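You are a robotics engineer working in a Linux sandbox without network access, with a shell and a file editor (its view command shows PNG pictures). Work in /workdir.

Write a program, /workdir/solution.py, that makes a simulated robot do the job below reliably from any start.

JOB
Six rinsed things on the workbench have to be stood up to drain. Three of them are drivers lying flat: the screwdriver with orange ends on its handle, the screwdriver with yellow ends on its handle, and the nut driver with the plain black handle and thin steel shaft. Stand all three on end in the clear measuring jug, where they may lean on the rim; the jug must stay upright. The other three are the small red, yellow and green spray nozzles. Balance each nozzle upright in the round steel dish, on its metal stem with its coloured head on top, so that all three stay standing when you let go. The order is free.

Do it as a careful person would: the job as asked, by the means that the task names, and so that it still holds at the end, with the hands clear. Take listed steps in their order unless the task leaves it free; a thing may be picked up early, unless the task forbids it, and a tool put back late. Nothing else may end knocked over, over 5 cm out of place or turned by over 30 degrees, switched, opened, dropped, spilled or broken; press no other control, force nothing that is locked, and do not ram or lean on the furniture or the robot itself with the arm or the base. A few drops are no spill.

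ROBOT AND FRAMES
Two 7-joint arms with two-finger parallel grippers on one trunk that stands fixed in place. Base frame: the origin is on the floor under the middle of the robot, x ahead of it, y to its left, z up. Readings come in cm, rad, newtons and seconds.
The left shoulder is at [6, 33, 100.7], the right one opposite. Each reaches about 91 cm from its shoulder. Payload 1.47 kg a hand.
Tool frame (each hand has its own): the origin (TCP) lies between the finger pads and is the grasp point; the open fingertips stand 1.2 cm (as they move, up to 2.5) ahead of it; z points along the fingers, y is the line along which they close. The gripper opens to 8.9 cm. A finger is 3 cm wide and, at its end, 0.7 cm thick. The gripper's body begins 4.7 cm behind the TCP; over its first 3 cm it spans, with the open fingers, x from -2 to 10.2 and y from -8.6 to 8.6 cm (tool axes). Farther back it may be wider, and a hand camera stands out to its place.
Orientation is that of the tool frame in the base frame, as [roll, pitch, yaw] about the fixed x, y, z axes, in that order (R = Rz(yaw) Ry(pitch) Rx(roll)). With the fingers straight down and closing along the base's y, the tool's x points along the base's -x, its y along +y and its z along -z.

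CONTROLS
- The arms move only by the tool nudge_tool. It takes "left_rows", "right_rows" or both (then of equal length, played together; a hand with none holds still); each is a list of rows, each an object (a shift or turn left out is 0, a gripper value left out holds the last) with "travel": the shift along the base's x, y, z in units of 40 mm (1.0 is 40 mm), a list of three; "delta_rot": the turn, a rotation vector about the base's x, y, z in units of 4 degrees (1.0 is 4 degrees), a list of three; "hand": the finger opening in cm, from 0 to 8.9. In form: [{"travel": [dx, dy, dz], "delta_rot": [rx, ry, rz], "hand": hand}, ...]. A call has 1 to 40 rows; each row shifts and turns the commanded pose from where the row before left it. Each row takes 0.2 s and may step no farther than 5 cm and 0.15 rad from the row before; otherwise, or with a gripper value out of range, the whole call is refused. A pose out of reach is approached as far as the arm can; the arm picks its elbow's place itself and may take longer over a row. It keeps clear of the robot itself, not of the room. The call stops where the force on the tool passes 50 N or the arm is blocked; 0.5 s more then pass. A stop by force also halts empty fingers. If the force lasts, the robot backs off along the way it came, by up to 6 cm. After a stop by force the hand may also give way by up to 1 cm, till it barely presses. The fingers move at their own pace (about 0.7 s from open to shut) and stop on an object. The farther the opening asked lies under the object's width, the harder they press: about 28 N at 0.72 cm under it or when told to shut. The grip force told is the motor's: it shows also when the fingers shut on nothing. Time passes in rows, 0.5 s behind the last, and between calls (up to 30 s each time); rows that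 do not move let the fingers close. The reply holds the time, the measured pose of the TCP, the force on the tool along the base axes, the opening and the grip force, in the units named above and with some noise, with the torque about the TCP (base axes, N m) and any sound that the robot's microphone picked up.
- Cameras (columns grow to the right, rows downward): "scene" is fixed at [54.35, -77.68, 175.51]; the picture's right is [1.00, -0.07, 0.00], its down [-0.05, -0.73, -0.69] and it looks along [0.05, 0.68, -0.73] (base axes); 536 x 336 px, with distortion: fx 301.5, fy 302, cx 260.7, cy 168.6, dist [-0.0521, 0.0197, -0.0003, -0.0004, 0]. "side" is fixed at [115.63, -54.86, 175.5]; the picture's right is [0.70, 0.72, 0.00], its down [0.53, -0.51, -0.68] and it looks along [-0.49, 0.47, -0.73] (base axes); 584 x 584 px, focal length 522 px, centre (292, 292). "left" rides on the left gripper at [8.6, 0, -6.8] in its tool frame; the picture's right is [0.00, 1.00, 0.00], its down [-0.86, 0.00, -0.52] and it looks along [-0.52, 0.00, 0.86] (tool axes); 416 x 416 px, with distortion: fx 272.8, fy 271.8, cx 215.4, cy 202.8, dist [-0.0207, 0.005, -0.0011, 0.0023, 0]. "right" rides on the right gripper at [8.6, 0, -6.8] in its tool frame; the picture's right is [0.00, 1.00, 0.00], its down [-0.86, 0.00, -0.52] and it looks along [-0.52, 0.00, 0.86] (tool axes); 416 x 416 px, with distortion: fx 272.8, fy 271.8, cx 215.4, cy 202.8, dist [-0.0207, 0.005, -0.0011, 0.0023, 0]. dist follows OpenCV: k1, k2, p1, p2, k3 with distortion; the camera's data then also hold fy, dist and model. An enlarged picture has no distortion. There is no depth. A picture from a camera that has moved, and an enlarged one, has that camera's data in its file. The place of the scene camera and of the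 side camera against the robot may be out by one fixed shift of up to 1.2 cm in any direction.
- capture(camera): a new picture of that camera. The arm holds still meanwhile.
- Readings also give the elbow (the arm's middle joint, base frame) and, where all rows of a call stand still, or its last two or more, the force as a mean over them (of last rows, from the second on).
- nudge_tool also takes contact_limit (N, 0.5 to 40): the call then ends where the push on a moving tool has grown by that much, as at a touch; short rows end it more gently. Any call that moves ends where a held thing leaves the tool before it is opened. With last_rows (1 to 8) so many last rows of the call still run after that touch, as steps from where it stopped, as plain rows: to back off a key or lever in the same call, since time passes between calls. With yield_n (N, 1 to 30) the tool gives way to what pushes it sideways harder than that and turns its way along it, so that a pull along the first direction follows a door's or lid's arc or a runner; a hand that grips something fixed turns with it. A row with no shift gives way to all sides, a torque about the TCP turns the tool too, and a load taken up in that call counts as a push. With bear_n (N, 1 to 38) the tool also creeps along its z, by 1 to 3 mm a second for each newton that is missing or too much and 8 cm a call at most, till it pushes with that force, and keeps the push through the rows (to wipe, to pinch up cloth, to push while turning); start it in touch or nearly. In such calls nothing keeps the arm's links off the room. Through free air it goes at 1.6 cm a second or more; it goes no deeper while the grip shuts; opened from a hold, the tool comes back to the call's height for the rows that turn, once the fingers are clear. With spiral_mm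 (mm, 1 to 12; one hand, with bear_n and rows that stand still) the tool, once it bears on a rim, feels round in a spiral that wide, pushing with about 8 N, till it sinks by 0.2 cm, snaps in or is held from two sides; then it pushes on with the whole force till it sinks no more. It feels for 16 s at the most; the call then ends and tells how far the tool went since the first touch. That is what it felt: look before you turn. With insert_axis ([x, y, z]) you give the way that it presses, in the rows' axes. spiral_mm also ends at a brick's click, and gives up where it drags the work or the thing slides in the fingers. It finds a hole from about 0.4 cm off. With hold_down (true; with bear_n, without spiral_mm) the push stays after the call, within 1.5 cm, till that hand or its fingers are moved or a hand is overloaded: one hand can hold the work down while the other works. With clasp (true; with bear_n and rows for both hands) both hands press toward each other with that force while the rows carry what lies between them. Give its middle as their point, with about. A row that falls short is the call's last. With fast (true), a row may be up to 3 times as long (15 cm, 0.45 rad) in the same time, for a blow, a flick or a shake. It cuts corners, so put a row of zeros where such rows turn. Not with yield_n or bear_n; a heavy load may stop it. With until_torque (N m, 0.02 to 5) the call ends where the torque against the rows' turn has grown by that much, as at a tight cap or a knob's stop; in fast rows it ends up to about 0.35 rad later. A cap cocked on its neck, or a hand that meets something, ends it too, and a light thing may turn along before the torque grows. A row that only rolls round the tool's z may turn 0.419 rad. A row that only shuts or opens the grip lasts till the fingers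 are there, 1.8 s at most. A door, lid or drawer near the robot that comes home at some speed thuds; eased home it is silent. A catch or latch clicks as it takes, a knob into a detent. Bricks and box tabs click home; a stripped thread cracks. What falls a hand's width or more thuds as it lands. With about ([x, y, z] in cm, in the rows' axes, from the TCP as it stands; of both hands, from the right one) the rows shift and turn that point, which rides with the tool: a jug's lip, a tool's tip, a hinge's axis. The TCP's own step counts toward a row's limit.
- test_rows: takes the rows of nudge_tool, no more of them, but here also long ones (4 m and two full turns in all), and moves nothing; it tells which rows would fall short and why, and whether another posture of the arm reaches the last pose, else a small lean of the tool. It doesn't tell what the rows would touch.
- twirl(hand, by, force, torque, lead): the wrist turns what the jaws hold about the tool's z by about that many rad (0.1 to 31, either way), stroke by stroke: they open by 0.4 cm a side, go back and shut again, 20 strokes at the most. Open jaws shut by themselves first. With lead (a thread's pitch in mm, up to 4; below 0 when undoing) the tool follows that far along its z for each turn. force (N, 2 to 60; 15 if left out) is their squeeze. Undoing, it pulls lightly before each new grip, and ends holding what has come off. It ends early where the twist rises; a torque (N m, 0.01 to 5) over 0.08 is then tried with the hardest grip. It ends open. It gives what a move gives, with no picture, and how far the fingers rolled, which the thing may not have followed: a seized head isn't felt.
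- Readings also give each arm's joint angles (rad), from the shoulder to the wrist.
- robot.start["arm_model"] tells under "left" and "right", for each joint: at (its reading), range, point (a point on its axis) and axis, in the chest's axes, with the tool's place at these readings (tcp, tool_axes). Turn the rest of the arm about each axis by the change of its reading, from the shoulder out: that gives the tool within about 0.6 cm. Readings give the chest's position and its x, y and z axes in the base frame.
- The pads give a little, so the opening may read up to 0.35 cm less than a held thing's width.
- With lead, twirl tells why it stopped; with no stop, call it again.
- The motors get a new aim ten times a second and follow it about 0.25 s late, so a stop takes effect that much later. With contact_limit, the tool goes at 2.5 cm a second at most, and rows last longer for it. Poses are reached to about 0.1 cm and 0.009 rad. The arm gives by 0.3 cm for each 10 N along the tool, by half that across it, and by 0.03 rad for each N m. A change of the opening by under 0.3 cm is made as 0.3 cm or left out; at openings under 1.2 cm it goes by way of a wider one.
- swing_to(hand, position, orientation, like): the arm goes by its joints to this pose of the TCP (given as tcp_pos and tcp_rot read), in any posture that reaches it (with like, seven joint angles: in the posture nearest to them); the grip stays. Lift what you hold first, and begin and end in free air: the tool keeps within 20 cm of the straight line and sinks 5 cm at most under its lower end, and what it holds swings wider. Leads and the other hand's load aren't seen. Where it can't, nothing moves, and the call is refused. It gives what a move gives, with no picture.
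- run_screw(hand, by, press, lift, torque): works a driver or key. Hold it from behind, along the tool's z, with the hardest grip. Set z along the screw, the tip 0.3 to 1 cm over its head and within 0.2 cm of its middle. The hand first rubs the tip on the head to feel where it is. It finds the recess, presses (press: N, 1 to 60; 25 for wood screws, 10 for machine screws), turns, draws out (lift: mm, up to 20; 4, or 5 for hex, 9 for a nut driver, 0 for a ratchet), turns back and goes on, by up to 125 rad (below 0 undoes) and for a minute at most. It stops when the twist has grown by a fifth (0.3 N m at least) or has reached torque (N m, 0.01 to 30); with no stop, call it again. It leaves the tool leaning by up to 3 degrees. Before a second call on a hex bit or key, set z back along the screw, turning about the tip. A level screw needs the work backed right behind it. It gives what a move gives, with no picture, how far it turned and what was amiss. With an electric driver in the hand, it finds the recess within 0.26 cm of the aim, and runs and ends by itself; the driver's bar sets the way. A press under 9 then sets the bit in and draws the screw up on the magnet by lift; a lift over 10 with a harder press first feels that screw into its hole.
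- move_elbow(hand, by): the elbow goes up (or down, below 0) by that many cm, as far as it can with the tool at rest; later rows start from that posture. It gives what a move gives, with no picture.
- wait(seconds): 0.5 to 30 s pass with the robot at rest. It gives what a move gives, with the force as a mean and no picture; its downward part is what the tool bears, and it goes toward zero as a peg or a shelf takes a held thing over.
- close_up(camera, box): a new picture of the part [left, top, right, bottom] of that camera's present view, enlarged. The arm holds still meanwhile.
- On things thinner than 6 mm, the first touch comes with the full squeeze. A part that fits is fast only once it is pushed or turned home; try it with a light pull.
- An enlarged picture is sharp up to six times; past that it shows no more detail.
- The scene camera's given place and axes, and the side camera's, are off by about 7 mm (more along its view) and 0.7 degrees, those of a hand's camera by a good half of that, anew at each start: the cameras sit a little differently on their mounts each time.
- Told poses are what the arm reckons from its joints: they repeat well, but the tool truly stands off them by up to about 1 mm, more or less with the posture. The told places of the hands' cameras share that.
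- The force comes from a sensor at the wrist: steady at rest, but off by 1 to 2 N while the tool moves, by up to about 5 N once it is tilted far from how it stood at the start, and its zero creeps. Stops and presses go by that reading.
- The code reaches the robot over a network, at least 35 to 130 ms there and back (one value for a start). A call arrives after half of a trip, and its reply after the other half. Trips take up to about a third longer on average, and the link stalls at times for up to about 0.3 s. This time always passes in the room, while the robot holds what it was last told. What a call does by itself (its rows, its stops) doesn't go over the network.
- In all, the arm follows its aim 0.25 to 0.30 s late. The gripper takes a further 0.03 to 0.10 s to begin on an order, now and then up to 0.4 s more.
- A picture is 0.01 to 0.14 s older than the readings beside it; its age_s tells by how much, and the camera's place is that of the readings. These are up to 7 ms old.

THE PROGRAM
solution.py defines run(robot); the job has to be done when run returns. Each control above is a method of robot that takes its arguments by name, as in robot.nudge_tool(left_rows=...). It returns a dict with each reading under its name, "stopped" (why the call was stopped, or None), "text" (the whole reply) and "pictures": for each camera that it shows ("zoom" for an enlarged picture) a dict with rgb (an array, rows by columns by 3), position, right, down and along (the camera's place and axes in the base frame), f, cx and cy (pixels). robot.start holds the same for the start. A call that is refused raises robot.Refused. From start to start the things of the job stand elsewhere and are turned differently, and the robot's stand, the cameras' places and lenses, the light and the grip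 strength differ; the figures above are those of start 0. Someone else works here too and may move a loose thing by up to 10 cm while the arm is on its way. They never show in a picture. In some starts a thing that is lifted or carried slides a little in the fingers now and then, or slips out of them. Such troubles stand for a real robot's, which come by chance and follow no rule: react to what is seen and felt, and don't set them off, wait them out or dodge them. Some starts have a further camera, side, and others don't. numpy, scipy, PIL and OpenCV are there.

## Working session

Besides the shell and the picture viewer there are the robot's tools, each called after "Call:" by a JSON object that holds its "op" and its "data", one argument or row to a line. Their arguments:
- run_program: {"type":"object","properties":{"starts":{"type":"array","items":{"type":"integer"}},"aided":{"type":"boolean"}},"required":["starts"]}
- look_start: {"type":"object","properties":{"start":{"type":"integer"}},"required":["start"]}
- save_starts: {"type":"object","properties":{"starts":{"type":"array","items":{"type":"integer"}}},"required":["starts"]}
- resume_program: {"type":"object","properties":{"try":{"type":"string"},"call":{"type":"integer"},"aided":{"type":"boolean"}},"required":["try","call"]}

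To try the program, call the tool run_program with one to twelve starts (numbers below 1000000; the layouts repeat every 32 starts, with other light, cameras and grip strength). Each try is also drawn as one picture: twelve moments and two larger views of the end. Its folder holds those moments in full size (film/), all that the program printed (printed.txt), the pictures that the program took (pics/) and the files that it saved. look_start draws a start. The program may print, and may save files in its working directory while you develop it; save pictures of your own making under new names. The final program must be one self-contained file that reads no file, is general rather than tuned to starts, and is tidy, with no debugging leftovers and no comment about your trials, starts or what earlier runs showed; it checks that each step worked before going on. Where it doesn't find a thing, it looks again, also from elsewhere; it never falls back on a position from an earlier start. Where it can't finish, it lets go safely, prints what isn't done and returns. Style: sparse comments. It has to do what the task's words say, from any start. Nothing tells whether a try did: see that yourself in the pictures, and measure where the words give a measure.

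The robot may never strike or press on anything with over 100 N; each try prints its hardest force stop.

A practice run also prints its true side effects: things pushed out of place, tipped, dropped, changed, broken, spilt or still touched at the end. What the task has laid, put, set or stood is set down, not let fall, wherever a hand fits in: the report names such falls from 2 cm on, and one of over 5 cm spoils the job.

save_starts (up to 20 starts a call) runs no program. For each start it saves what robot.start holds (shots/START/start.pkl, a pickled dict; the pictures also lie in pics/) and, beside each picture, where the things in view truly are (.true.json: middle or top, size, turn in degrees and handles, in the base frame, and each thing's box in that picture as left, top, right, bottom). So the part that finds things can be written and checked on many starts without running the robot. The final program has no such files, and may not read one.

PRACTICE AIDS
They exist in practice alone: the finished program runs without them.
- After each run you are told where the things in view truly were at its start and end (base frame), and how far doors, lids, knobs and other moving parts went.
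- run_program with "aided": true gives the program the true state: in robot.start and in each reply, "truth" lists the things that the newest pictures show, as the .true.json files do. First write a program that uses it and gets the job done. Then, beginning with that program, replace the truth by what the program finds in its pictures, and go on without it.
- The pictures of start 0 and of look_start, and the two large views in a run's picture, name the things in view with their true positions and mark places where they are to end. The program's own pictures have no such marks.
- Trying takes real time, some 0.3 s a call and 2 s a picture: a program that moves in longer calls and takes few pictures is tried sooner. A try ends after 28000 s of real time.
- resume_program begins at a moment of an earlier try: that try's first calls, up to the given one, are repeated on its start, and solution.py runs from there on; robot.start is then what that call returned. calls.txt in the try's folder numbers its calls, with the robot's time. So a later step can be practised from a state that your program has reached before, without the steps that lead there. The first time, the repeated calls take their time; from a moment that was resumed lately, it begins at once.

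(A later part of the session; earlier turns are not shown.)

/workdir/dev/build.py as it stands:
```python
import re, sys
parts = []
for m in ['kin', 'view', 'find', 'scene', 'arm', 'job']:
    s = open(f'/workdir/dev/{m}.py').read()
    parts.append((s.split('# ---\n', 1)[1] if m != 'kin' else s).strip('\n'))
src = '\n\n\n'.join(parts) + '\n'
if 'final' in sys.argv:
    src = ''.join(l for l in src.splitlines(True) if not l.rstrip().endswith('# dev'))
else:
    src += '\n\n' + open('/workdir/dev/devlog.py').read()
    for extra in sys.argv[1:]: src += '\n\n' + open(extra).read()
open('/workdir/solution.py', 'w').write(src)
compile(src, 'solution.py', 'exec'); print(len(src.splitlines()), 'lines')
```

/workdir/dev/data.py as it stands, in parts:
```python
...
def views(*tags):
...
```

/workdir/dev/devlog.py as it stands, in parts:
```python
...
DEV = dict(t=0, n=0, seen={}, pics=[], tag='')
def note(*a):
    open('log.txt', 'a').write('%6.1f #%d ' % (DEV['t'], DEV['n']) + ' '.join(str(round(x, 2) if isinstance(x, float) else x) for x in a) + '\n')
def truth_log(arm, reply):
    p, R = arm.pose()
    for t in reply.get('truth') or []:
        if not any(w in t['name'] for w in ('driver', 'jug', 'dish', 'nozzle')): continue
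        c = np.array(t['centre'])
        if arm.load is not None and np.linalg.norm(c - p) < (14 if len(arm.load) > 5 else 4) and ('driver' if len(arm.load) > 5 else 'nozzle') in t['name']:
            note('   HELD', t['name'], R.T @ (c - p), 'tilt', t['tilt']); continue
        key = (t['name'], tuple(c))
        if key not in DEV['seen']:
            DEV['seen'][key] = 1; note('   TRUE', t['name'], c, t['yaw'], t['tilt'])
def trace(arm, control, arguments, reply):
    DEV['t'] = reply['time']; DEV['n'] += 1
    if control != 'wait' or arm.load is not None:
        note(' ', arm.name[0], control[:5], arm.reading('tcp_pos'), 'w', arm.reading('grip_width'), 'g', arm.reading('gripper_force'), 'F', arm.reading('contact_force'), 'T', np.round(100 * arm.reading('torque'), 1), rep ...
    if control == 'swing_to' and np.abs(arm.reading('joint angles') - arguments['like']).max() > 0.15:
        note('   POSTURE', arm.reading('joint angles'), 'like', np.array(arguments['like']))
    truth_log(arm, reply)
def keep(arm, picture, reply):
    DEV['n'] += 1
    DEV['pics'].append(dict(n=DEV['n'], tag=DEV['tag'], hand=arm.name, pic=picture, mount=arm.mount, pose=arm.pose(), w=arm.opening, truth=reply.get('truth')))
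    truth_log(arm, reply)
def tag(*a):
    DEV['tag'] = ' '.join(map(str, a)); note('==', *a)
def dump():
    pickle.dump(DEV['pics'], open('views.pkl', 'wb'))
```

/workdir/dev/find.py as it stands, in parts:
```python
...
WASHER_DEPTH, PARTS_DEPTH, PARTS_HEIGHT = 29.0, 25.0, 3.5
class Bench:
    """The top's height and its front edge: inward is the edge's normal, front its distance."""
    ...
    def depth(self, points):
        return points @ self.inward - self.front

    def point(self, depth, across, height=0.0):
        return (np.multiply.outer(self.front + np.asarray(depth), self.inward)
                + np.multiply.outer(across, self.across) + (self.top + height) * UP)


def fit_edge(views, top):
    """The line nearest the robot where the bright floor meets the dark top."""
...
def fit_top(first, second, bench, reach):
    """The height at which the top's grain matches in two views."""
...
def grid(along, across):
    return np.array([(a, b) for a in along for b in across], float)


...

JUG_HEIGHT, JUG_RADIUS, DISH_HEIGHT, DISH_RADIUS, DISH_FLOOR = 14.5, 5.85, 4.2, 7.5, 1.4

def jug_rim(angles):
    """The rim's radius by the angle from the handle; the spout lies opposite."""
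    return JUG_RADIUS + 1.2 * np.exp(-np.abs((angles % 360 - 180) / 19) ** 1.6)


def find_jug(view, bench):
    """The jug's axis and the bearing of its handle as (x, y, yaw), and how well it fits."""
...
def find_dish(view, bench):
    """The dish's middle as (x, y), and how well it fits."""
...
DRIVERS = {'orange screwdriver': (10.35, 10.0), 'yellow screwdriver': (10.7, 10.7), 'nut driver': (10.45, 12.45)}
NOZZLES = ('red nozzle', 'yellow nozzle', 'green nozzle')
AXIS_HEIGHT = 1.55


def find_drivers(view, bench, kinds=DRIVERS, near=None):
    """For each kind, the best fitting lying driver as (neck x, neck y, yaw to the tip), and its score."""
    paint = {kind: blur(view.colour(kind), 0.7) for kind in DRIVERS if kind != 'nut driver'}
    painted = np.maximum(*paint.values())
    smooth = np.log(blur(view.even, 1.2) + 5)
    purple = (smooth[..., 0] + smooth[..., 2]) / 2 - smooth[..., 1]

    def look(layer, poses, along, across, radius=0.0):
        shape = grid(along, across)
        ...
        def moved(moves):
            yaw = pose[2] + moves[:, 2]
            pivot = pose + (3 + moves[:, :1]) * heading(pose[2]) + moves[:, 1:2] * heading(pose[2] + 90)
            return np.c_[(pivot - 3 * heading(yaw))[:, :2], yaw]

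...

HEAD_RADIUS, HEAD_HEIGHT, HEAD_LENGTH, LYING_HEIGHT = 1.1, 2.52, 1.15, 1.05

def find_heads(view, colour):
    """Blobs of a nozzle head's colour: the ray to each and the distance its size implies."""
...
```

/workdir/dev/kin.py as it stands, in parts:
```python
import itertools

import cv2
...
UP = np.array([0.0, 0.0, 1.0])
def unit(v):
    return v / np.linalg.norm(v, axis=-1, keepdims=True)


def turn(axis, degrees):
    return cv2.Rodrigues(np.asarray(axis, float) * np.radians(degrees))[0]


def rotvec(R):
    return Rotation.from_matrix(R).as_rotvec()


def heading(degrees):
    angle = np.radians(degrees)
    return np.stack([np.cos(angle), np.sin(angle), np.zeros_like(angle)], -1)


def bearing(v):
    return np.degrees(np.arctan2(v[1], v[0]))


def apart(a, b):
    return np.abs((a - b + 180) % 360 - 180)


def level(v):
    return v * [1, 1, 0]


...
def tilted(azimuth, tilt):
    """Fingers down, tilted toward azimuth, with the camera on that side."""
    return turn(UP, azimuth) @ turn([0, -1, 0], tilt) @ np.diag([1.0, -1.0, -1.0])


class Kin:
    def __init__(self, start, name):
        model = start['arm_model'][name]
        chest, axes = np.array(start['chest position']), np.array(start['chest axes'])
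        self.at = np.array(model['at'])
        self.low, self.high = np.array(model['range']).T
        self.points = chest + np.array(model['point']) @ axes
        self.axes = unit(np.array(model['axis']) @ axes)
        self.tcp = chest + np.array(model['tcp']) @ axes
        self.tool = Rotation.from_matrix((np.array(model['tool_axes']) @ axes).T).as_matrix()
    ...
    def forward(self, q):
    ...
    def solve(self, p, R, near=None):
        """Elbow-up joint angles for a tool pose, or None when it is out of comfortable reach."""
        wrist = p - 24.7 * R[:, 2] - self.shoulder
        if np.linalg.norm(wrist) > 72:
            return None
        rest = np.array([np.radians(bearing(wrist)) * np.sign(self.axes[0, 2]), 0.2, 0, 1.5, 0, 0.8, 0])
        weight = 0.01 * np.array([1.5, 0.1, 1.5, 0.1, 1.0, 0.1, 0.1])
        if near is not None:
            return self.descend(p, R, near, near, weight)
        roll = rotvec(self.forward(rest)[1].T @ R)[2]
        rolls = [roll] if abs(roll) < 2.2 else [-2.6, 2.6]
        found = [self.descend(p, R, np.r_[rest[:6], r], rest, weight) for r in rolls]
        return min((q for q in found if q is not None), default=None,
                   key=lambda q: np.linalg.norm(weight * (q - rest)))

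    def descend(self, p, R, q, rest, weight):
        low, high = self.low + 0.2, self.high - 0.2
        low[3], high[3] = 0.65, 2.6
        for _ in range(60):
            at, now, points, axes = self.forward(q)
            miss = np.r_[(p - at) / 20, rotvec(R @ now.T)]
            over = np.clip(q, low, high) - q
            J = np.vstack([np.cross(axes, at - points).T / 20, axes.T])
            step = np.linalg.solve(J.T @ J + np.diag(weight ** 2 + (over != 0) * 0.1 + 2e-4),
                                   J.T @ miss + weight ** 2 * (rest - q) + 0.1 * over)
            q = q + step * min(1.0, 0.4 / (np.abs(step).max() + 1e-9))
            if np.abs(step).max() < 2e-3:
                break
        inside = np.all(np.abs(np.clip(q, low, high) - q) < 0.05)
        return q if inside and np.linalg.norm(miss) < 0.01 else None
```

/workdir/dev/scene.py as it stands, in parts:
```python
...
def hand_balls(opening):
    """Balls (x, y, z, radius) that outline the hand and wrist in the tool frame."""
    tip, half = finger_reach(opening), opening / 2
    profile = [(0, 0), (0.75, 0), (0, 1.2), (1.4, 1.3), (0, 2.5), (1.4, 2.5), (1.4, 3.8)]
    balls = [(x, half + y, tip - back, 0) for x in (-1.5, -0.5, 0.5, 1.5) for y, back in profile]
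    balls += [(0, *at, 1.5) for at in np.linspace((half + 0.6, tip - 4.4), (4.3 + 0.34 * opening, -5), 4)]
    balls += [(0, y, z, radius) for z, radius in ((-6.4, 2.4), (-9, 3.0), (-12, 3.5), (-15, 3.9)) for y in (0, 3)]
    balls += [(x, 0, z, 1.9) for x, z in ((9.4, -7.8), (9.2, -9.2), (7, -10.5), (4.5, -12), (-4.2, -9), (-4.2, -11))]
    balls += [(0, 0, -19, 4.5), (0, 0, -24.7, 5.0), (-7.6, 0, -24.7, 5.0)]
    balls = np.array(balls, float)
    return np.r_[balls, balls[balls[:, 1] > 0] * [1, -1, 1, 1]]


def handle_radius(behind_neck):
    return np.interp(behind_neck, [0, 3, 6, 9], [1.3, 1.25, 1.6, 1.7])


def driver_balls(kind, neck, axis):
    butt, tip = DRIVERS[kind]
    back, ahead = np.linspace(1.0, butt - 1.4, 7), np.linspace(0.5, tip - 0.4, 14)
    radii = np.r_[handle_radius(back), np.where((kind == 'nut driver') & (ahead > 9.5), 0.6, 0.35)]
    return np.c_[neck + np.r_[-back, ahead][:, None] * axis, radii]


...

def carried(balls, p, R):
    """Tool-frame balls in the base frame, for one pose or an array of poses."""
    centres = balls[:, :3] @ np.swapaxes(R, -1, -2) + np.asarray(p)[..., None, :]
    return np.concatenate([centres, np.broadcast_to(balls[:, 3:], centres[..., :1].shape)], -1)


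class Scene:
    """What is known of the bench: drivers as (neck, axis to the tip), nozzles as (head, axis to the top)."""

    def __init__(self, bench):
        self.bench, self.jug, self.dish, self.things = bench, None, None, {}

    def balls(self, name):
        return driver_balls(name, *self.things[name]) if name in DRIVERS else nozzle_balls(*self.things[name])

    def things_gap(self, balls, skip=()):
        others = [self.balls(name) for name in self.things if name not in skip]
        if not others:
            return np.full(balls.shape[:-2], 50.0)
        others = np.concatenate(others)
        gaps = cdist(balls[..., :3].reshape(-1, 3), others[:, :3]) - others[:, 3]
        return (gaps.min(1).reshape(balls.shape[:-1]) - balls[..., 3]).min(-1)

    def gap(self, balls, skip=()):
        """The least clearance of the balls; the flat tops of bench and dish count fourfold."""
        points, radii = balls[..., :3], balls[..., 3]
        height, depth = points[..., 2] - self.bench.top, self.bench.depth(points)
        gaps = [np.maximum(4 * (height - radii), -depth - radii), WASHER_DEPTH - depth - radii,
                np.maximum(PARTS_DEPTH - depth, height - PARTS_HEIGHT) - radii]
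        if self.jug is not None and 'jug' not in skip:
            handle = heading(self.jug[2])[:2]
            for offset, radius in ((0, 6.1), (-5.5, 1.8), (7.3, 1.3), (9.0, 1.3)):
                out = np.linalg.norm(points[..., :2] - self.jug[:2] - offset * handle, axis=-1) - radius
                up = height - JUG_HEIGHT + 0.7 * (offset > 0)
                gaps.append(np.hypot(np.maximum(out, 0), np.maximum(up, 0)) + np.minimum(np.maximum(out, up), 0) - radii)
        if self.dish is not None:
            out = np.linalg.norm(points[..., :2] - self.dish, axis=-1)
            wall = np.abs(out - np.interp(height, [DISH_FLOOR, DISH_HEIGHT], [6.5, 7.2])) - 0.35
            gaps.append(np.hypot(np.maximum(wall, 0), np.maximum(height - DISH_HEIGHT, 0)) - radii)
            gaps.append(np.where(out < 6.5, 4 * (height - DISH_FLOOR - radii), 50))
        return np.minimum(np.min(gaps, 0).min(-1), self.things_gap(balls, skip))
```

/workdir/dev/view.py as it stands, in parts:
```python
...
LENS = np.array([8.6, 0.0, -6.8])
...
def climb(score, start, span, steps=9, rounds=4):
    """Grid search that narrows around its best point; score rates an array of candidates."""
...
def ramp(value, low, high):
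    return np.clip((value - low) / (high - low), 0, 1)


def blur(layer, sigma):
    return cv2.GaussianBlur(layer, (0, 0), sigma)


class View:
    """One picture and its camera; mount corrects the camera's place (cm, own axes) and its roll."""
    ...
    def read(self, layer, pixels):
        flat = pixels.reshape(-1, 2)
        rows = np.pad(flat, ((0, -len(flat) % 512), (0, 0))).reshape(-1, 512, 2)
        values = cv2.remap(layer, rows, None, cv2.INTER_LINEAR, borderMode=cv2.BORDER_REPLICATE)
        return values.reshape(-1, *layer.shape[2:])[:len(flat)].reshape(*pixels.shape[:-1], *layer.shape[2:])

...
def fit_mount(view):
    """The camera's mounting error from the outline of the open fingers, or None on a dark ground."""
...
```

```bash
cd /workdir; python - <<'E'
import json,glob,numpy as np,collections
names=collections.Counter()
for s in range(32):
    T={}
    for f in glob.glob(f'shots/{s}/pics/*.true.json'):
        d=json.load(open(f))
        d=d if isinstance(d,list) else d.get('things',d)
        for t in d: T[(t['name'],tuple(t['centre']))]=t
    names.update(k[0] for k in T)
    row=[]
    for n in ('cross screwdriver','flat screwdriver','nut driver','measuring jug'):
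        for k,t in T.items():
            if k[0]==n: row.append('%s(%.0f,%.0f,%.0f)'%(n[0],*t['centre'][:2],t['yaw']))
    print(s,' '.join(row))
print(names)
print(list(T.values())[0])
E
```

```text
0 c(75,29,0) f(75,35,0) n(66,52,75) m(76,14,65)
1 c(65,19,0) f(63,36,-84) n(73,40,-86) m(63,4,-48)
2 c(70,-29,-45) f(74,-25,-45) n(83,-8,52) m(62,-41,52)
3 c(70,24,0) f(70,30,0) n(70,45,-70) m(75,4,23)
4 c(65,24,0) f(65,30,0) n(67,46,-121) m(60,8,174)
5 c(70,24,0) f(70,30,0) n(66,45,-88) m(70,11,148)
6 c(65,29,-180) f(66,45,-169) n(70,36,0) m(66,10,153)
7 c(70,19,0) f(70,25,0) n(66,40,66) m(66,2,-155)
8 c(61,29,5) f(63,44,13) n(65,36,0) m(63,9,-49)
9 c(65,24,0) f(65,30,0) n(61,44,37) m(66,10,94)
10 c(70,24,0) f(69,36,-155) n(70,50,3) m(71,10,-90)
11 c(75,29,0) f(75,35,0) n(78,49,3) m(78,12,85)
12 c(62,16,88) f(68,33,180) n(69,42,2) m(78,5,179)
13 c(72,25,-17) f(72,46,-6) n(72,37,-10) m(74,4,-9)
14 c(65,24,0) f(65,30,0) n(67,50,165) m(64,8,176)
15 c(65,29,0) f(65,35,0) n(63,49,-151) m(66,12,-123)
16 c(70,24,0) f(70,30,0) n(69,44,178) m(67,9,7)
17 c(70,24,0) f(70,30,0) n(67,47,150) m(68,8,6)
18 c(70,24,0) f(70,30,0) n(65,46,-47) m(77,8,-12)
19 c(65,24,0) f(65,30,0) n(65,36,0) m(62,8,-65)
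20 c(70,24,0) f(66,43,-11) n(70,36,0) m(71,10,-90)
21 c(65,19,0) f(63,28,7) n(61,43,-146) m(63,1,-14)
22 c(70,24,0) f(70,30,0) n(67,48,-158) m(64,12,178)
23 c(70,29,0) f(70,35,0) n(70,41,0) m(69,10,14)
24 c(70,19,0) f(70,25,0) n(68,40,140) m(75,3,175)
25 c(70,24,0) f(70,30,0) n(67,39,-172) m(66,9,47)
26 c(75,29,0) f(75,35,0) n(70,49,138) m(69,14,-81)
27 c(70,29,0) f(70,35,0) n(70,55,170) m(64,15,75)
28 c(70,29,0) f(70,35,0) n(71,48,-46) m(68,15,32)
29 c(61,19,1) f(65,25,0) n(64,39,-17) m(60,4,85)
30 c(71,26,-21) f(70,46,165) n(70,36,0) m(66,9,-159)
31 c(70,29,0) f(70,35,0) n(64,51,-54) m(72,12,83)
Counter({'spray nozzle': 96, 'cross screwdriver': 32, 'measuring jug': 32, 'flat screwdriver': 32, 'nut driver': 32, 'steel parts dish': 32})
{'name': 'cross screwdriver', 'centre': [70.0, 29.0, 87.5], 'size': [20.4, 3.4, 3.1], 'yaw': 0.0, 'tilt': 0, 'foot_top_z': [86.0, 89.1], 'handles': [[64.4, 29.0, 87.5]], 'box': [272, 245, 291, 305]}
```

```bash
cd /workdir/dev; cp job.py /tmp/job_v1.py; python - <<'E'
s=open('kin.py').read()
s=s.replace("""        low[3], high[3] = 0.65, 2.6
""","""        low[3], high[3], low[6], high[6] = 0.65, 2.6, low[6] - 0.08, high[6] + 0.08
""")
s=s.replace("""class Kin:
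""",'''def strain(q):
    """How awkward a posture is: the last joint near its stop, the wrist straight, the elbow swung out."""
    return np.interp(abs(q[6]), [2.6, 3.0], [0, 1]) + np.interp(q[5], [0.0, 0.35], [1, 0]) + abs(q[2])


class Kin:
''')
open('kin.py','w').write(s)
s=open('scene.py').read()
s=s.replace("""    balls += [(0, 0, -19, 4.5), (0, 0, -24.7, 5.0), (-7.6, 0, -24.7, 5.0)]""","""    balls += [(0, 0, -19, 4.5), (0, 0, -24.7, 5.0)]""")
a=s.index("def driver_balls"); b=s.index("def carried")
s=s[:a]+'''def thing_balls(name, origin, axis):
    """Balls that outline a driver from its neck or a nozzle from its head; axis points to the end it stands on."""
    if name in NOZZLES:
        return np.c_[origin + np.array([[0], [1.2], [2.0]]) * axis, [1.2, 0.55, 0.45]]
    butt, tip = DRIVERS[name]
    back, ahead = np.linspace(1.0, butt - 1.4, 7), np.linspace(0.5, tip - 0.4, 14)
    radii = np.r_[handle_radius(back), np.where((name == 'nut driver') & (ahead > 9.5), 0.6, 0.35)]
    return np.c_[origin + np.r_[-back, ahead][:, None] * axis, radii]


def spacing(balls, others):
    gaps = cdist(balls[..., :3].reshape(-1, 3), others[:, :3]) - others[:, 3]
    return (gaps.min(1).reshape(balls.shape[:-1]) - balls[..., 3]).min(-1)


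'''+s[b:]
a=s.index("class Scene"); b=s.index("    def gap(")
s=s[:a]+'''class Scene:
    """What is known of the bench; things holds each driver and nozzle as (origin, axis)."""

    def __init__(self, bench):
        self.bench, self.jug, self.dish, self.things = bench, None, None, {}

    def balls(self, name):
        return thing_balls(name, *self.things[name])

    def ground(self, point):
        inside = self.dish is not None and np.linalg.norm(point[:2] - self.dish) < DISH_RADIUS - 0.5
        return self.bench.top + DISH_FLOOR * inside

    def things_gap(self, balls, skip=()):
        others = [self.balls(name) for name in self.things if name not in skip]
        return spacing(balls, np.concatenate(others)) if others else np.full(balls.shape[:-2], 50.0)

'''+s[b:]
open('scene.py','w').write(s)
s=open('find.py').read()
s=s.replace("def find_drivers(view, bench, kinds=DRIVERS, near=None):","def find_drivers(view, bench, kinds):")
s=s.replace("""    if near is not None:
        seeds = seeds[np.linalg.norm(seeds[:, :2] - near[:2], axis=1) < 18]
""","")
s=s.replace("""HEAD_RADIUS, HEAD_HEIGHT,""",'''def changes(first, second):
    """Where two pictures from one place differ, from 0 to 1."""
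    ratio = np.log(blur(first.rgb, 0.7) + 0.3 * first.dark) - np.log(blur(second.rgb, 0.7) + 0.3 * first.dark)
    return np.tanh(np.abs(ratio - np.median(ratio, (0, 1))).max(-1) / 0.3).astype(np.float32)


def outline_fit(view, changed, kind, necks, axes):
    """How well drivers at these poses match the changed part of a picture."""
    tip, sides = DRIVERS[kind][1], unit(np.cross(axes, necks - view.eye))

    def mean(along, across=(0,)):
        shape = grid(along, across)
        return view.at(changed, necks[:, None] + shape[:, :1] * axes[:, None] + shape[:, 1:] * sides[:, None]).mean(1)

    shaft, handle = np.linspace(0.6, tip - 0.4, 14), [-0.4, -1.2, -2.0]
    return (0.6 * (mean(shaft) - mean(shaft, [-1.0, 1.0]))
            + 0.25 * (mean(handle, [-0.8, 0.8]) - mean(handle, [-1.9, 1.9]) / 2 - mean([0.5, 1.0], [-0.9, 0.9]) / 2)
            + 0.15 * (mean([tip - 0.9, tip - 0.4]) - mean([tip + 0.4, tip + 0.9])))


def fit_held(views, poses, kind, held):
    """A driver's (neck, axis) in the tool frame, from two pictures between which only the hand moved."""
    changed, (neck, axis) = changes(*views), held
    grip = neck - axis * neck[0] / axis[0]

    def shifted(moves):
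        angle, slide, sink = np.radians(moves[:, :1]), moves[:, 1:2], moves[:, 2:]
        axes = np.cos(angle) * axis + np.sin(angle) * np.cross([0, 1, 0], axis)
        return grip + ((neck - grip) @ axis + slide) * axes + sink * np.cross([0, 1, 0], axes), axes

    def score(moves):
        necks, axes = shifted(moves)
        return np.mean([outline_fit(views[0], changed, kind, p + necks @ R.T, axes @ R.T) for p, R in poses], 0)

    moves = np.array(list(itertools.product(np.arange(-80, 80.1, 1.25), np.arange(-4, 5.1, 1.0), (-0.8, 0, 0.8))))
    move, quality = climb(score, moves[score(moves).argmax()], [4, 1, 0.8], 9, 3)
    necks, axes = shifted(move[None])
    return (necks[0], axes[0]), quality


def leaning(jug, floor, kind, stands):
    """Necks and axes of drivers in the jug, given as (foot x, foot y from its middle, bearing of the rest on the rim)."""
    tip = DRIVERS[kind][1]
    feet = np.c_[jug[:2] + stands[:, :2], np.full(len(stands), floor)]
    room = jug_rim(stands[:, 2:] - jug[2]) - 0.15 - handle_radius(14.4 - tip)
    axes = unit(feet - np.r_[jug[:2], floor + JUG_HEIGHT - JUG_FLOOR] - room * heading(stands[:, 2]))
    return feet - tip * axes, axes


def fit_standing(before, after, bench, jug, kind):
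    """The (neck, axis) of a driver that came to stand in the jug between two pictures."""
    changed = changes(before, after)

    def score(stands):
        return outline_fit(after, changed, kind, *leaning(jug, bench.top + JUG_FLOOR, kind, stands))

    steps = np.arange(-4.5, 4.6, 0.5)
    stands = np.array([stand for stand in itertools.product(steps, steps, range(0, 360, 8)) if np.hypot(*stand[:2]) < 4.8])
    stand, quality = climb(score, stands[score(stands).argmax()], [0.6, 0.6, 10], 7, 3)
    necks, axes = leaning(jug, bench.top + JUG_FLOOR, kind, stand[None])
    return (necks[0], axes[0]), quality


HEAD_RADIUS, HEAD_HEIGHT,''')
s=s.replace("JUG_HEIGHT, JUG_RADIUS, DISH_HEIGHT, DISH_RADIUS, DISH_FLOOR = 14.5, 5.85, 4.2, 7.5, 1.4","JUG_HEIGHT, JUG_RADIUS, JUG_FLOOR = 14.5, 5.85, 0.85\nDISH_HEIGHT, DISH_RADIUS, DISH_FLOOR = 4.2, 7.5, 1.4")
s=s.replace("""AXIS_HEIGHT = 1.55

""","""AXIS_HEIGHT = 1.55


def handle_radius(behind_neck):
    return np.interp(behind_neck, [0, 3, 6, 9], [1.3, 1.3, 1.65, 1.7])

""")
open('find.py','w').write(s)
s=open('scene.py').read()
s=s.replace('''def handle_radius(behind_neck):
    return np.interp(behind_neck, [0, 3, 6, 9], [1.3, 1.25, 1.6, 1.7])


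''','')
open('scene.py','w').write(s)
E
cat > arm.py <<'E'
from scene import *
# ---
OPEN = 8.9


class Trouble(Exception):
    """A step did not go as planned."""


class Arm(Kin):
    """One arm; load names what it holds, and held is that thing's (origin, axis) in the tool frame."""

    def __init__(self, robot, name, readings):
        super().__init__(robot.start, name)
        self.robot, self.name, self.readings = robot, name, readings
        self.side = 1 if name == 'left' else -1
        self.mount, self.opening = np.zeros(4), OPEN
        self.load = self.held = None
        self.home = self.solve(np.array([44.0, 37 * self.side, 126]), tilted(0, 45))

    def reading(self, key):
        return np.array(self.readings[f'{self.name}_{key}'], float)

    def pose(self):
        return self.reading('tcp_pos'), Rotation.from_euler('xyz', self.reading('tcp_rot')).as_matrix()

    def call(self, control, **arguments):
        reply = getattr(self.robot, control)(**arguments)
        self.readings.update(reply)
        trace(self, control, arguments, reply)  # dev
        if self.load and self.reading('grip_width') < 0.6 * self.opening:
            self.load, self.opening = None, 0.0
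            raise Trouble('it slipped out of the fingers')
        return reply['stopped']

    def rest(self, seconds=0.5):
        self.call('wait', seconds=seconds)

    def look(self):
        self.rest()
        reply = self.robot.capture(camera=self.name)
        keep(self, reply['pictures'][self.name], reply)  # dev
        return View(reply['pictures'][self.name], self.mount)

    def grip(self, opening):
        self.load = None
        self.call('nudge_tool', **{f'{self.name}_rows': [{'hand': float(min(opening, OPEN))}]})
        self.opening = float(self.reading('grip_width'))

    def follow(self, poses, touch=None):
        """Takes the tool through the poses, a row for each; False if it was stopped."""
        rows = [{'travel': list((b - a) / 4), 'delta_rot': list(np.degrees(rotvec(B @ A.T)) / 4)}
                for (a, A), (b, B) in zip([self.pose(), *poses], poses)]
        limit = {} if touch is None else {'contact_limit': touch}
        return not any(self.call('nudge_tool', **{f'{self.name}_rows': rows[done:done + 40]}, **limit)
                       for done in range(0, len(rows), 40))

    def is_at(self, p, R):
        at, now = self.pose()
        return np.linalg.norm(at - p) < 0.7 and np.linalg.norm(rotvec(R @ now.T)) < 0.06

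    def line(self, p, R=None, step=2.0, touch=None):
        """Moves the tool straight; True if it got there without a stop."""
        at, now = self.pose()
        R = now if R is None else R
        spin = rotvec(R @ now.T)
        count = int(max(np.linalg.norm(p - at) / step, np.linalg.norm(spin) / 0.08)) + 1
        poses = [(at + share * (p - at), cv2.Rodrigues(share * spin)[0] @ now) for share in np.arange(1, count + 1) / count]
        return self.follow(poses, touch) and self.is_at(p, R)

    def swing(self, goal):
        """Takes the tool along the path that a straight move of the joints would give."""
        start = self.reading('joint angles')
        poses = [self.forward(q)[:2] for q in np.linspace(start, goal, 21)]
        pace = max(max(np.linalg.norm(b - a) / 4.3, np.linalg.norm(rotvec(B @ A.T)) / 0.135)
                   for (a, A), (b, B) in zip(poses, poses[1:]))
        shares = np.linspace(0, 1, int(20 * pace * (1.8 if self.load else 1)) + 3)[1:]
        shares = shares ** 2 * (3 - 2 * shares) if self.load else shares
        p, R = poses[-1]
        if not self.follow([self.forward(start + share * (goal - start))[:2] for share in shares]):
            raise Trouble('the arm was stopped on its way')
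        note('   off', np.abs(self.reading('joint angles') - goal).max(), goal)  # dev
        if not self.is_at(p, R) or np.abs(self.reading('joint angles') - goal).max() > 2.0:
            note('   SHORT', self.reading('joint angles'), goal, self.readings['text'][:400])  # dev
            try:
                self.call('swing_to', hand=self.name, position=list(p), like=list(goal),
                          orientation=list(Rotation.from_matrix(R).as_euler('xyz')))
            except self.robot.Refused:
                raise Trouble('the arm could not get there') from None

    def balls(self):
        hand = hand_balls(self.opening)
        return np.r_[hand, thing_balls(self.load, *self.held)] if self.load else hand

    def body(self, q, balls):
        """Those tool-frame balls, and more along the forearm, in the base frame."""
        p, R, points, _ = self.forward(q)
        return np.r_[carried(balls, p, R), np.c_[np.linspace(points[3], points[4], 5), np.full(5, 5.2)]]

    def travel(self, scene, goal, other):
        """Goes to the joint angles by the clearest of a few routes, keeping a load low and over the bench."""
        start, balls, bench = self.reading('joint angles'), self.balls(), scene.bench
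        obstacle = other.body(other.reading('joint angles'), other.balls())

        def gaps(bodies):
            return np.minimum(scene.gap(bodies), spacing(bodies, obstacle) - 3)

        def rate(a, b):
            bodies = np.array([self.body(q, balls) for q in np.linspace(a, b, int(np.abs(b - a).max() / 0.06) + 2)])
            room, fingers = gaps(bodies), bodies[:, 0, :3]
            cost = 0.3 + np.abs(b - a).max() + np.sum(ramp(room, 5, -5) ** 2) + 100 * (room.min() < least)
            risk = 0.2 * ramp(bench.depth(fingers), 7, -3) + 0.05 * ramp(fingers[:, 2] - bench.top, 10, 60)
            return cost + risk.sum() * bool(self.load)

        def beside(q):
            p, R = self.forward(q)[:2]
            inward = np.clip(12 - bench.depth(p), -6, 6 * bool(self.load)) * bench.inward
            shifts = [rise * UP + pull * inward for rise in (6, 13, 22) for pull in (0, 1)]
            shifts += [rise * UP + inward + way * bench.across for rise in (2, 12) for way in (13, -13)]
            options = [self.solve(p + shift, R, q) for shift in shifts]
            return [option for option in options if option is not None]

        least = min(1.0, gaps(np.array([self.body(q, balls) for q in (start, goal)])).min() - 0.3)
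        best = rate(start, goal), [goal]
        if best[0] > 0.8 + np.abs(goal - start).max():
            outs = [(0, [])] + [(rate(start, q), [q]) for q in beside(start) + [self.home]]
            ins = [(0, [])] + [(rate(q, goal), [q]) for q in beside(goal)]
            for (first, out), (last, into) in itertools.product(outs, ins):
                a, b = (out or [start])[0], (into or [goal])[0]
                if first + last + np.abs(b - a).max() < best[0]:
                    best = min(best, (first + last + rate(a, b), out + into + [goal]), key=lambda route: route[0])
        note('route', len(best[1]), round(best[0], 1))  # dev
        if best[0] >= 100:
            raise Trouble('there is no clear way')
        for q in best[1]:
            self.swing(q)
E
```

```text
(no output)
```

```bash
cd /workdir/dev; cat > plan.py <<'E'
from arm import *
# ---
Grip = collections.namedtuple('Grip', 'cost p R opening')
# A pose to move to from p + away, and the joint angles there.
Goal = collections.namedtuple('Goal', 'cost p R away q')
GRIP_FROM_TIP = 17.6


def in_tool(thing, p, R):
    """A thing's place in the tool frame once the fingers have centred it."""
    return R.T @ (thing[0] - p) * [1, 0, 1], unit(R.T @ thing[1] * [1, 0, 1])


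def in_base(held, p, R):
    return p + R @ held[0], R @ held[1]


def upright(held, azimuth):
    """The tool orientation that holds the thing on end, with the fingers pointing toward azimuth."""
    across = heading(azimuth + 90) * (1 if held[1][0] > 0.05 else -1)
    return np.array([-UP, across, np.cross(-UP, across)]).T @ np.array([held[1], [0, 1, 0], np.cross(held[1], [0, 1, 0])])


def clearance(scene, balls, p, R, away, skip):
    shares = np.linspace(0, 1, int(np.linalg.norm(away) / 1.8) + 2)
    return scene.gap(carried(balls, p + np.outer(shares, away), R), skip).min()


def reach(scene, arm, p, R, away, cost=0.0):
    """The goal, if the arm can come straight to it from that far away."""
    q = arm.solve(p, R)
    start = None if q is None else arm.solve(p + away, R, q)
    if start is None or np.abs(start - q).max() > 1.0 or scene.gap(arm.body(q, np.empty((0, 4)))) < 2:
        return None
    return Goal(cost + max(strain(q), strain(start)), p, R, away, start)


def cheapest(goals, count):
    """The best of the first few goals that are not None."""
    return min(itertools.islice(filter(None, goals), count), key=lambda goal: goal.cost, default=None)


def clear_grips(scene, name, options):
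    """Grips, best first, from options (cost, point on the tool's axis, R); the fingers reach almost to the ground."""
    standing = scene.things[name][1][2] < -0.9
    openings = (5.2, 4.4) if name in DRIVERS else (4.6, 3.4)
    grips = []
    for (cost, point, R), opening in itertools.product(options, openings):
        corners = np.array([(x, y * (opening / 2 + 0.75), 2.5) for x in (-1.5, 1.5) for y in (-1, 1)])
        lowest = scene.ground(point) + (0.5 if standing else 0.3)
        p = point + R[:, 2] * (lowest - point[2] - (corners @ R[2]).min()) / R[2, 2]
        origin, axis = scene.things[name]
        bite = 2.5 - ((point if name in DRIVERS else origin) - p) @ R[:, 2]
        gap = clearance(scene, hand_balls(opening), p, R, 8 * UP, [name]) if bite > 0.25 else 0
        if gap > 0.3:
            cost += 0.5 * (opening != openings[0]) + 3 * ramp(gap, 1.15, 0.3) + 2 * ramp(bite, 0.6, 0.25)
            grips.append(Grip(cost, p, R, opening))
    return sorted(grips, key=lambda grip: grip.cost)


def lying_grips(scene, name, options):
    """Grips across a lying thing from options (cost, distance behind its origin, pitch toward its foot, roll, camera side)."""
    origin, axis = scene.things[name]
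    poses = []
    for cost, behind, pitch, roll, side in options:
        R = turn(unit(level(axis)), roll) @ tilted(bearing(side * axis), side * pitch)
        # A nozzle's head lies so low that only the finger's lower corner reaches it.
        corner = np.clip(2 * R[2, 0], -0.7, 0.7) * (name in NOZZLES)
        poses.append((cost + abs(roll) / 8, origin - behind * axis + corner * R[:, 0], R))
    return clear_grips(scene, name, poses)


def standing_grips(scene, arm, name):
    """Grips with which a thing can be stood up."""
    origin, axis = scene.things[name]
    if name in DRIVERS:
        options = [(abs(pitch - 17) / 14, GRIP_FROM_TIP - DRIVERS[name][1], pitch, roll, -1)
                   for pitch in (-12, -5, 3, 10, 17, 24, 30) for roll in (0, -8, 8)]
        return lying_grips(scene, name, options)
    if axis[2] > -0.9:
        options = [(abs(pitch - 24) / 10, 0, pitch, roll, -1) for pitch in (8, 13, 18, 24, 30) for roll in (0, -8, 8)]
        return lying_grips(scene, name, options)
    natural = bearing(origin - arm.shoulder)
    return clear_grips(scene, name, [(abs(swerve) / 50 + abs(tilt - 26) / 15, origin, tilted(natural + swerve, tilt))
                                     for swerve in range(-80, 81, 20) for tilt in (0, 12, 22, 31, 40)])


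def jug_goal(scene, arm, name, held, standing, avoid=()):
    """Where the tool stands the held driver in the jug: foot near the middle, handle at the rim, apart from the others."""
    tip = DRIVERS[name][1]
    floor = np.r_[scene.jug[:2], scene.bench.top + JUG_FLOOR]
    natural = bearing(floor - arm.shoulder)
    taken = [bearing(scene.things[other][0] - 4 * scene.things[other][1] - floor) for other in standing]
    load, hand, opened = thing_balls(name, *held), hand_balls(3.4), hand_balls(4.8)
    options = []
    for lean, aside in itertools.product(range(0, 360, 15), (1.1, -1.1)):
        room = jug_rim(lean + 14 * aside - scene.jug[2]) - 0.55 - handle_radius(14.4 - tip)
        foot = floor + aside * heading(lean + 90) - 0.2 * heading(lean)
        tilt = turn(heading(lean + 90), np.degrees(np.arctan2(np.sqrt(room ** 2 - aside ** 2) + 0.2, JUG_HEIGHT - JUG_FLOOR)))
        away = (24.5 if standing else 17.5) * (UP + 0.18 * heading(lean))
        cost = (apart(lean, natural) / 150 + sum(3 * ramp(apart(lean + 14 * aside, other), 115, 40) for other in taken)
                + ramp(apart(lean + 14 * aside, scene.jug[2] + 180), 45, 20) + 0.3 * (aside < 0)
                + sum(2 * ramp(apart(lean, other), 50, 0) for other in avoid))
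        for swerve in range(-60, 61, 20):
            R = tilt @ upright(held, natural + swerve)
            options.append((cost + abs(swerve) / 50, foot - R @ (held[0] + tip * held[1]), R, away))
    options.sort(key=lambda option: option[0])

    def goals(margin):
        for cost, p, R, away in options:
            if (clearance(scene, hand, p, R, away / 2, [name]) > margin - 0.3
                    and clearance(scene, opened, p + UP, R, -6 * R[:, 2], [name]) > margin - 0.3
                    and clearance(scene, load[:-2], p, R, away, [name, 'jug']) > margin):
                yield reach(scene, arm, p, R, away, cost + 2 * (1 - margin))

    return cheapest(itertools.chain(goals(1.0), goals(0.6), goals(0.35)), 4)


def dish_goal(scene, arm, name, held, standing):
    """Where the tool stands the held nozzle in the dish, apart from the others."""
    middle = np.r_[scene.dish, scene.bench.top + DISH_FLOOR + HEAD_HEIGHT]
    natural = bearing(middle - arm.shoulder)
    options = []
    for angle, radius in itertools.product(range(0, 360, 15), (3.0, 3.8, 2.0)):
        head = middle + radius * heading(angle)
        cost = apart(angle, natural) / 200 + abs(radius - 3)
        cost += sum(abs(np.linalg.norm(level(head - scene.things[other][0])) - 5.2) for other in standing)
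        for swerve in range(-75, 76, 15):
            R = upright(held, natural + swerve)
            options.append((cost + abs(swerve) / 60, head - R @ held[0], R))
    options.sort(key=lambda option: option[0])
    balls = np.r_[hand_balls(3.2), thing_balls(name, *held)[:1]]

    def goals(margin):
        for cost, p, R in options:
            if clearance(scene, balls, p, R, 6 * UP, [name]) > margin:
                yield reach(scene, arm, p, R, 6 * UP, cost + 2 * (1.2 - margin))

    return cheapest(itertools.chain(goals(1.2), goals(0.8), goals(0.4)), 3)


def watch_goal(scene, arm, busy, R):
    """Joint angles from which the arm sees the jug, and a driver held over it with orientation R, from the side."""
    options = itertools.product((32, 38, 45, 54), range(-45, 46, 15), (1, -1))
    for distance, swerve, way in sorted(options, key=lambda option: option[0] / 10 + abs(option[1]) / 20):
        azimuth = bearing(way * R[:, 1]) + swerve
        facing = tilted(azimuth, 121 - np.degrees(np.arctan2(20, distance)))
        eye = np.r_[scene.jug[:2], scene.bench.top + 44] - distance * heading(azimuth)
        q = arm.solve(eye - facing @ LENS, facing)
        if q is not None:
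            body = arm.body(q, hand_balls(OPEN))
            if scene.gap(body) > 3 and spacing(body, busy) > 9:
                return q
    return None


def free_places(scene, name, span):
    """Free places (origin, axis) where a lying thing could lie pointing away from the robot, nearest first."""
    bench, (origin, axis) = scene.bench, scene.things[name]
    height, places = origin[2] - scene.ground(origin), []
    for swerve, depth, across in itertools.product(range(-100, 101, 20), (6, 8, 10, 12), np.arange(*span, 3)):
        place = bench.point(depth, across, height), turn(UP, bearing(bench.inward) + swerve - bearing(axis)) @ axis
        balls = thing_balls(name, *place)
        handle = balls[:7] + [0, 0, 1.5, 0]
        inside = bench.depth(balls[:, :3]).min() > 1.8 and np.abs(balls[:, :3] @ bench.across - np.mean(span)).max() < np.ptp(span) / 2
        if inside and scene.ground(place[0]) == bench.top and scene.things_gap(balls, [name]) > 1.5:
            gap = scene.gap(handle, [name])
            if gap > 2.2 and scene.gap(balls + [0, 0, 1.3, 0], [name]) > 0.3:
                cost = np.linalg.norm(place[0] - origin) / 12 + apart(bearing(place[1]), bearing(axis)) / 150 + 2 * ramp(gap, 5, 2)
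                places.append((cost, place))
    return [place for _, place in sorted(places, key=lambda option: option[0])]
E
cat > survey.py <<'E'
from plan import *
# ---
USUAL_TOP = 86.0
SURE = {'orange screwdriver': 0.6, 'yellow screwdriver': 0.6, 'nut driver': 0.86, 'jug': 0.6, 'dish': 0.5}
EVERYTHING = ('jug', 'dish', *DRIVERS, *NOZZLES)


def crossing(sights):
    """The point nearest to several (eye, ray) sights, and how far they miss it."""
    across = [np.eye(3) - np.outer(ray, ray) for _, ray in sights]
    point = np.linalg.solve(sum(across), sum(a @ eye for a, (eye, _) in zip(across, sights)))
    return point, max(np.linalg.norm(a @ (point - eye)) for a, (eye, _) in zip(across, sights))


class Survey:
    """Finds things with the hand cameras; hints holds where each was last seen, done what has been stood up."""

    def __init__(self, robot):
        readings = dict(robot.start)
        self.arms = [Arm(robot, name, readings) for name in ('left', 'right')]
        self.scene, self.hints, self.done = None, {}, set()

    def other(self, arm):
        return self.arms[arm is self.arms[0]]

    def by_reach(self, point):
        return sorted(self.arms, key=lambda arm: np.linalg.norm(level(point - arm.shoulder)))

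    def go(self, arm, q):
        if np.abs(arm.reading('joint angles') - q).max() > 0.01:
            arm.travel(self.scene, q, self.other(arm))

    def park(self, arm):
        if not arm.is_at(*arm.forward(arm.home)[:2]):
            self.go(arm, arm.home)

    def calibrate(self, arm):
        arm.grip(OPEN)
        arm.swing(arm.home)
        view = arm.look()
        mount = fit_mount(view)
        for x, y, azimuth, tilt in ((30, 24, -30, 35), (20, 50, 70, 45), (25, 35, 0, 20)):
            if mount is None:
                arm.swing(arm.solve(np.array([x, y * arm.side, 128.0]), tilted(azimuth * arm.side, tilt)))
                mount = fit_mount(arm.look())
        if mount is not None:
            arm.mount = mount
        note('mount', mount)  # dev
        if not arm.is_at(*arm.forward(arm.home)[:2]):
            arm.swing(arm.home)
        return arm.look()

    def prepare(self):
        tag('prepare')  # dev
        first = [self.calibrate(arm) for arm in self.arms]
        bench = fit_edge(first, USUAL_TOP)
        if bench is None:
            raise Trouble('the bench was not found')
        self.scene = Scene(bench)
        views = self.sweep((0, 25, 50, -25, -50), 46)
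        pairs = [(a, b) for a, b in itertools.combinations(views, 2)
                 if a.mount is b.mount and 12 < np.linalg.norm(level(a.eye - b.eye)) < 36]
        fits = np.array([fit for fit in (fit_top(a, b, bench, 4) for a, b in pairs[:6]) if fit and fit[1] > 0.2])
        note('tops', fits.T.round(2).tolist())  # dev
        if len(fits):
            top = np.average(fits[:, 0], weights=fits[:, 1] ** 3 * (np.abs(fits[:, 0] - np.median(fits[:, 0])) < 0.6) + 1e-6)
            self.scene.bench = fit_edge(first + views, top) or bench
        note('bench', self.scene.bench.top, self.scene.bench.front, bearing(self.scene.bench.inward))  # dev
        self.record(views)

    def look_down(self, point, height, aside=0.0, arms=None):
        """A picture of the point from that far above it, or from as near to there as an arm gets."""
        bench = self.scene.bench
        for back, arm in itertools.product(range(0, 25, 4), arms or self.by_reach(point)):
            out = unit(level(point - arm.shoulder))
            eye = point + height * UP + aside * bench.across - back * out
            for azimuth in (bearing(bench.inward), bearing(out)):
                R = tilted(azimuth, 20 + np.degrees(np.arctan2((point - eye) @ heading(azimuth), height)))
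                q = arm.solve(eye - R @ LENS, R)
                if q is not None and self.scene.gap(arm.body(q, hand_balls(OPEN))) > 1.5:
                    self.park(self.other(arm))
                    self.go(arm, q)
                    if arm.opening < OPEN - 0.3:
                        arm.grip(OPEN)
                    return arm.look()
        return None

    def sweep(self, stations, height):
        points = [self.scene.bench.point(11, across) for across in stations]
        views = [self.look_down(point, height, arms=self.by_reach(point)[:1]) for point in points]
        return [view for view in views if view is not None]

    def record(self, views, names=EVERYTHING):
        """Enters what the views show into the scene; returns the names of what they show for sure."""
        scene, bench, best = self.scene, self.scene.bench, {}
        names = [name for name in names if name not in self.done]
        for view in views:
            found = find_drivers(view, bench, [name for name in names if name in DRIVERS])
            found.update({name: find(view, bench) for name, find in (('jug', find_jug), ('dish', find_dish)) if name in names})
            for name, (pose, quality) in found.items():
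                if pose is not None and quality > best.get(name, (None, 0))[1]:
                    best[name] = pose, quality
        note('saw', {name[:3]: (pose.round(1).tolist(), round(float(q), 2)) for name, (pose, q) in best.items()})  # dev
        sure = {name for name, (_, quality) in best.items() if quality > SURE[name]}
        for name, (pose, quality) in best.items():
            place = np.r_[pose[:2], bench.top + {'jug': JUG_HEIGHT, 'dish': DISH_FLOOR}.get(name, AXIS_HEIGHT)]
            if name in sure and name in DRIVERS:
                scene.things[name] = place, heading(pose[2])
            elif name in sure:
                self.move_vessel(name, pose)
            if quality > 0.7 * SURE[name] and (name in sure or name not in self.hints):
                self.hints[name] = place
        for name in NOZZLES:
            heads = [head for view in views if name in names for head in self.heads(view, name)]
            if heads:
                place = min(heads, key=lambda head: head[0])[1]
                if name not in scene.things or np.linalg.norm(level(place - scene.things[name][0])) > 1.5:
                    self.hints[name] = place
                    scene.things[name] = place, -UP
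                    note('saw', name, place, len(heads))  # dev
                sure.add(name)
        return sure

    def move_vessel(self, name, pose):
        """Enters the place of the jug or the dish; what stands in it goes along."""
        scene, before = self.scene, getattr(self.scene, name)
        setattr(scene, name, pose)
        if before is not None and np.linalg.norm(pose[:2] - before[:2]) > 0.8:
            for thing in self.done.intersection(DRIVERS if name == 'jug' else NOZZLES):
                self.hints[thing] = scene.things[thing][0] + np.r_[pose[:2] - before[:2], 0]
                scene.things[thing] = self.hints[thing], scene.things[thing][1]

    def heads(self, view, name):
        """The places of blobs that could be this nozzle, as (doubt, place, ray)."""
        scene, heads = self.scene, []
        for ray, distance in find_heads(view, name):
            place = view.eye + ray * (scene.bench.top + HEAD_HEIGHT - view.eye[2]) / min(ray[2], -0.1)
            if scene.ground(place + ray * DISH_FLOOR / ray[2]) > scene.bench.top:
                place = place + ray * DISH_FLOOR / ray[2]
            size = distance / np.linalg.norm(place - view.eye)
            if name == 'yellow nozzle' and 'yellow screwdriver' in scene.things:
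                handle = scene.balls('yellow screwdriver')[:7, :3]
                if np.linalg.norm(np.cross(handle - view.eye, ray), axis=1).min() < 2:
                    continue
            if 0.74 < size < 1.4 and -2 < scene.bench.depth(place) < PARTS_DEPTH + 1.5:
                heads.append((abs(size - 0.95) + 0.3 * (1 + ray[2]), place, ray))
        return heads

    def nearby(self, point):
        return [name for name in EVERYTHING if name not in self.hints or np.linalg.norm(level(self.hints[name] - point)) < 32]

    def locate(self, name):
        """Measures a thing from above, searching the bench if it isn't where it was last seen."""
        tag('locate', name)  # dev
        for stations, height in ((None, 0), ((0, 25, 50, -25, -50), 46), ((12, 37, 62, 80, -12, -37, -62, -80), 36)):
            if stations:
                self.hints.pop(name, None)
                self.scene.things.pop(name, None)
                self.record(self.sweep(stations, height))
            for _ in range(3):
                if name not in self.hints:
                    break
                hint = self.hints[name]
                if name in self.measure_nozzles(hint, [name]) if name in NOZZLES else self.measure(name, hint):
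                    return
                if np.linalg.norm(self.hints[name] - hint) < 1:
                    break
        raise Trouble('it was not found')

    def measure(self, name, hint):
        view = self.look_down(hint, 30 if name == 'jug' else 37)
        return view is not None and name in self.record([view], self.nearby(hint)) and np.linalg.norm(self.hints[name] - hint) < 5

    def measure_nozzles(self, point, names):
        """Measures nozzles near the point from two sides; returns the names of those it could measure."""
        scene, arm, measured = self.scene, self.by_reach(point)[0], []
        views = [self.look_down(point, 26, aside * arm.side, [arm]) for aside in (-7, 7)]
        if None in views:
            return measured
        self.record(views[1:], self.nearby(point))
        for name in names:
            options = []
            for first, second in itertools.product(*(self.heads(view, name) for view in views)):
                head, miss = crossing([(views[0].eye, first[2]), (views[1].eye, second[2])])
                note('head', name, head, miss)  # dev
                if miss < 0.3 and 0.3 < head[2] - scene.ground(head) < 3.3 and np.linalg.norm(level(head - point)) < 9:
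                    options.append((first[0] + second[0], head))
            if options:
                head = self.hints[name] = min(options, key=lambda option: option[0])[1]
                stands = head[2] - scene.ground(head) > (HEAD_HEIGHT + LYING_HEIGHT) / 2
                head[2] = scene.ground(head) + (HEAD_HEIGHT if stands else LYING_HEIGHT)
                scene.things[name] = head, -UP if stands else find_stem(views, name, head)
                (self.done.add if stands and scene.ground(head) > scene.bench.top else self.done.discard)(name)
                measured.append(name)
        return measured
E
cat > job.py <<'E'
from survey import *
# ---
class Job(Survey):
    def standing(self, names):
        return [name for name in names if name in self.done and name in self.scene.things]

    def goal(self, arm, name, held, avoid=()):
        if name in DRIVERS:
            return jug_goal(self.scene, arm, name, held, self.standing(DRIVERS), avoid)
        return dish_goal(self.scene, arm, name, held, self.standing(NOZZLES))

    def plan(self, name):
        """The best (cost, arm, grip, where to take it, where to stand it), or None."""
        scene, thing = self.scene, self.scene.things[name]
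        for arm in self.by_reach(thing[0]):
            picks = ((grip, reach(scene, arm, grip.p, grip.R, 8 * UP, grip.cost)) for grip in standing_grips(scene, arm, name))
            picks = sorted(itertools.islice((pick for pick in picks if pick[1]), 8), key=lambda pick: pick[1].cost)
            plans = []
            for grip, pick in picks[:5]:
                goal = self.goal(arm, name, in_tool(thing, grip.p, grip.R)) if len(plans) < 2 else None
                if goal:
                    plans.append((pick.cost + goal.cost, arm, grip, pick, goal))
            if plans:
                return min(plans, key=lambda plan: plan[0])
        return None

    def check_place(self, arm, name):
        """Looks whether the thing under the hand is still where it was measured; returns a small correction."""
        origin, axis = self.scene.things[name]
        view = arm.look()
        if name in DRIVERS:
            return np.zeros(3)
        shifts = [level(view.eye + ray * (origin[2] - view.eye[2]) / ray[2] - origin) for _, _, ray in self.heads(view, name)]
        shift = min(shifts, key=np.linalg.norm, default=10 * UP)
        note('shift', shift)  # dev
        if np.linalg.norm(shift) > 0.7:
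            raise Trouble('it was not where it had been')
        self.scene.things[name] = origin + shift, axis
        return shift

    def take(self, arm, name, pick, opening):
        tag('take', name, pick.p, pick.R[:, 2], 'q', pick.q)  # dev
        arm.grip(opening)
        self.go(arm, pick.q)
        p = pick.p + self.check_place(arm, name)
        if not (arm.line(p + 3.5 * UP, pick.R, touch=4) and arm.line(p, pick.R, step=0.25, touch=4)):
            raise Trouble('the fingers met something on the way down')
        arm.grip(0)
        arm.rest()
        arm.opening = float(arm.reading('grip_width'))
        if not (2.3 < arm.opening < 3.8 if name in DRIVERS else 1.7 < arm.opening < 2.5):
            arm.grip(opening)
            raise Trouble('the grip missed')
        arm.load, arm.held = name, in_tool(self.scene.things.pop(name), *arm.pose())
        note('expect', dev_centre(name, arm.held))  # dev
        self.source = pick._replace(p=p)
        arm.line(p + pick.away, step=1.0)

    def set_down(self, arm, goal, early, late):
        """Lowers the load till it touches; True if that is between early above and late below the goal."""
        if not arm.line(goal.p + goal.away * early / goal.away[2], goal.R, step=0.35, touch=2.5):
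            return False
        arm.rest()
        arm.line(goal.p - late * UP, goal.R, step=0.055, touch=1.6)
        arm.rest()
        note('touch', arm.pose()[0] - goal.p)  # dev
        return arm.pose()[0][2] > goal.p[2] - late + 0.1

    def let_go(self, arm):
        name, (p, R) = arm.load, arm.pose()
        self.scene.things[name] = in_base(arm.held, p, R)
        self.hints[name] = self.scene.things[name][0]
        arm.grip(arm.opening + (1.3 if name in DRIVERS else 1.0))
        arm.rest()

    def lay_down(self, arm, goal):
        self.go(arm, goal.q)
        self.set_down(arm, goal, 1.2, 0.5)
        self.let_go(arm)
        arm.line(arm.pose()[0] + 7 * UP, step=1.0)

    def turn_round(self, name):
        """Lays a lying thing down anew, so that it can be taken from behind."""
        tag('turn', name)  # dev
        scene, lying = self.scene, self.scene.things[name]
        behinds = (DRIVERS[name][0] - 6.3, 1.6) if name in DRIVERS else (0,)
        grips = lying_grips(scene, name, [(abs(pitch) / 15 + (behind != behinds[0]), behind, pitch, roll, side)
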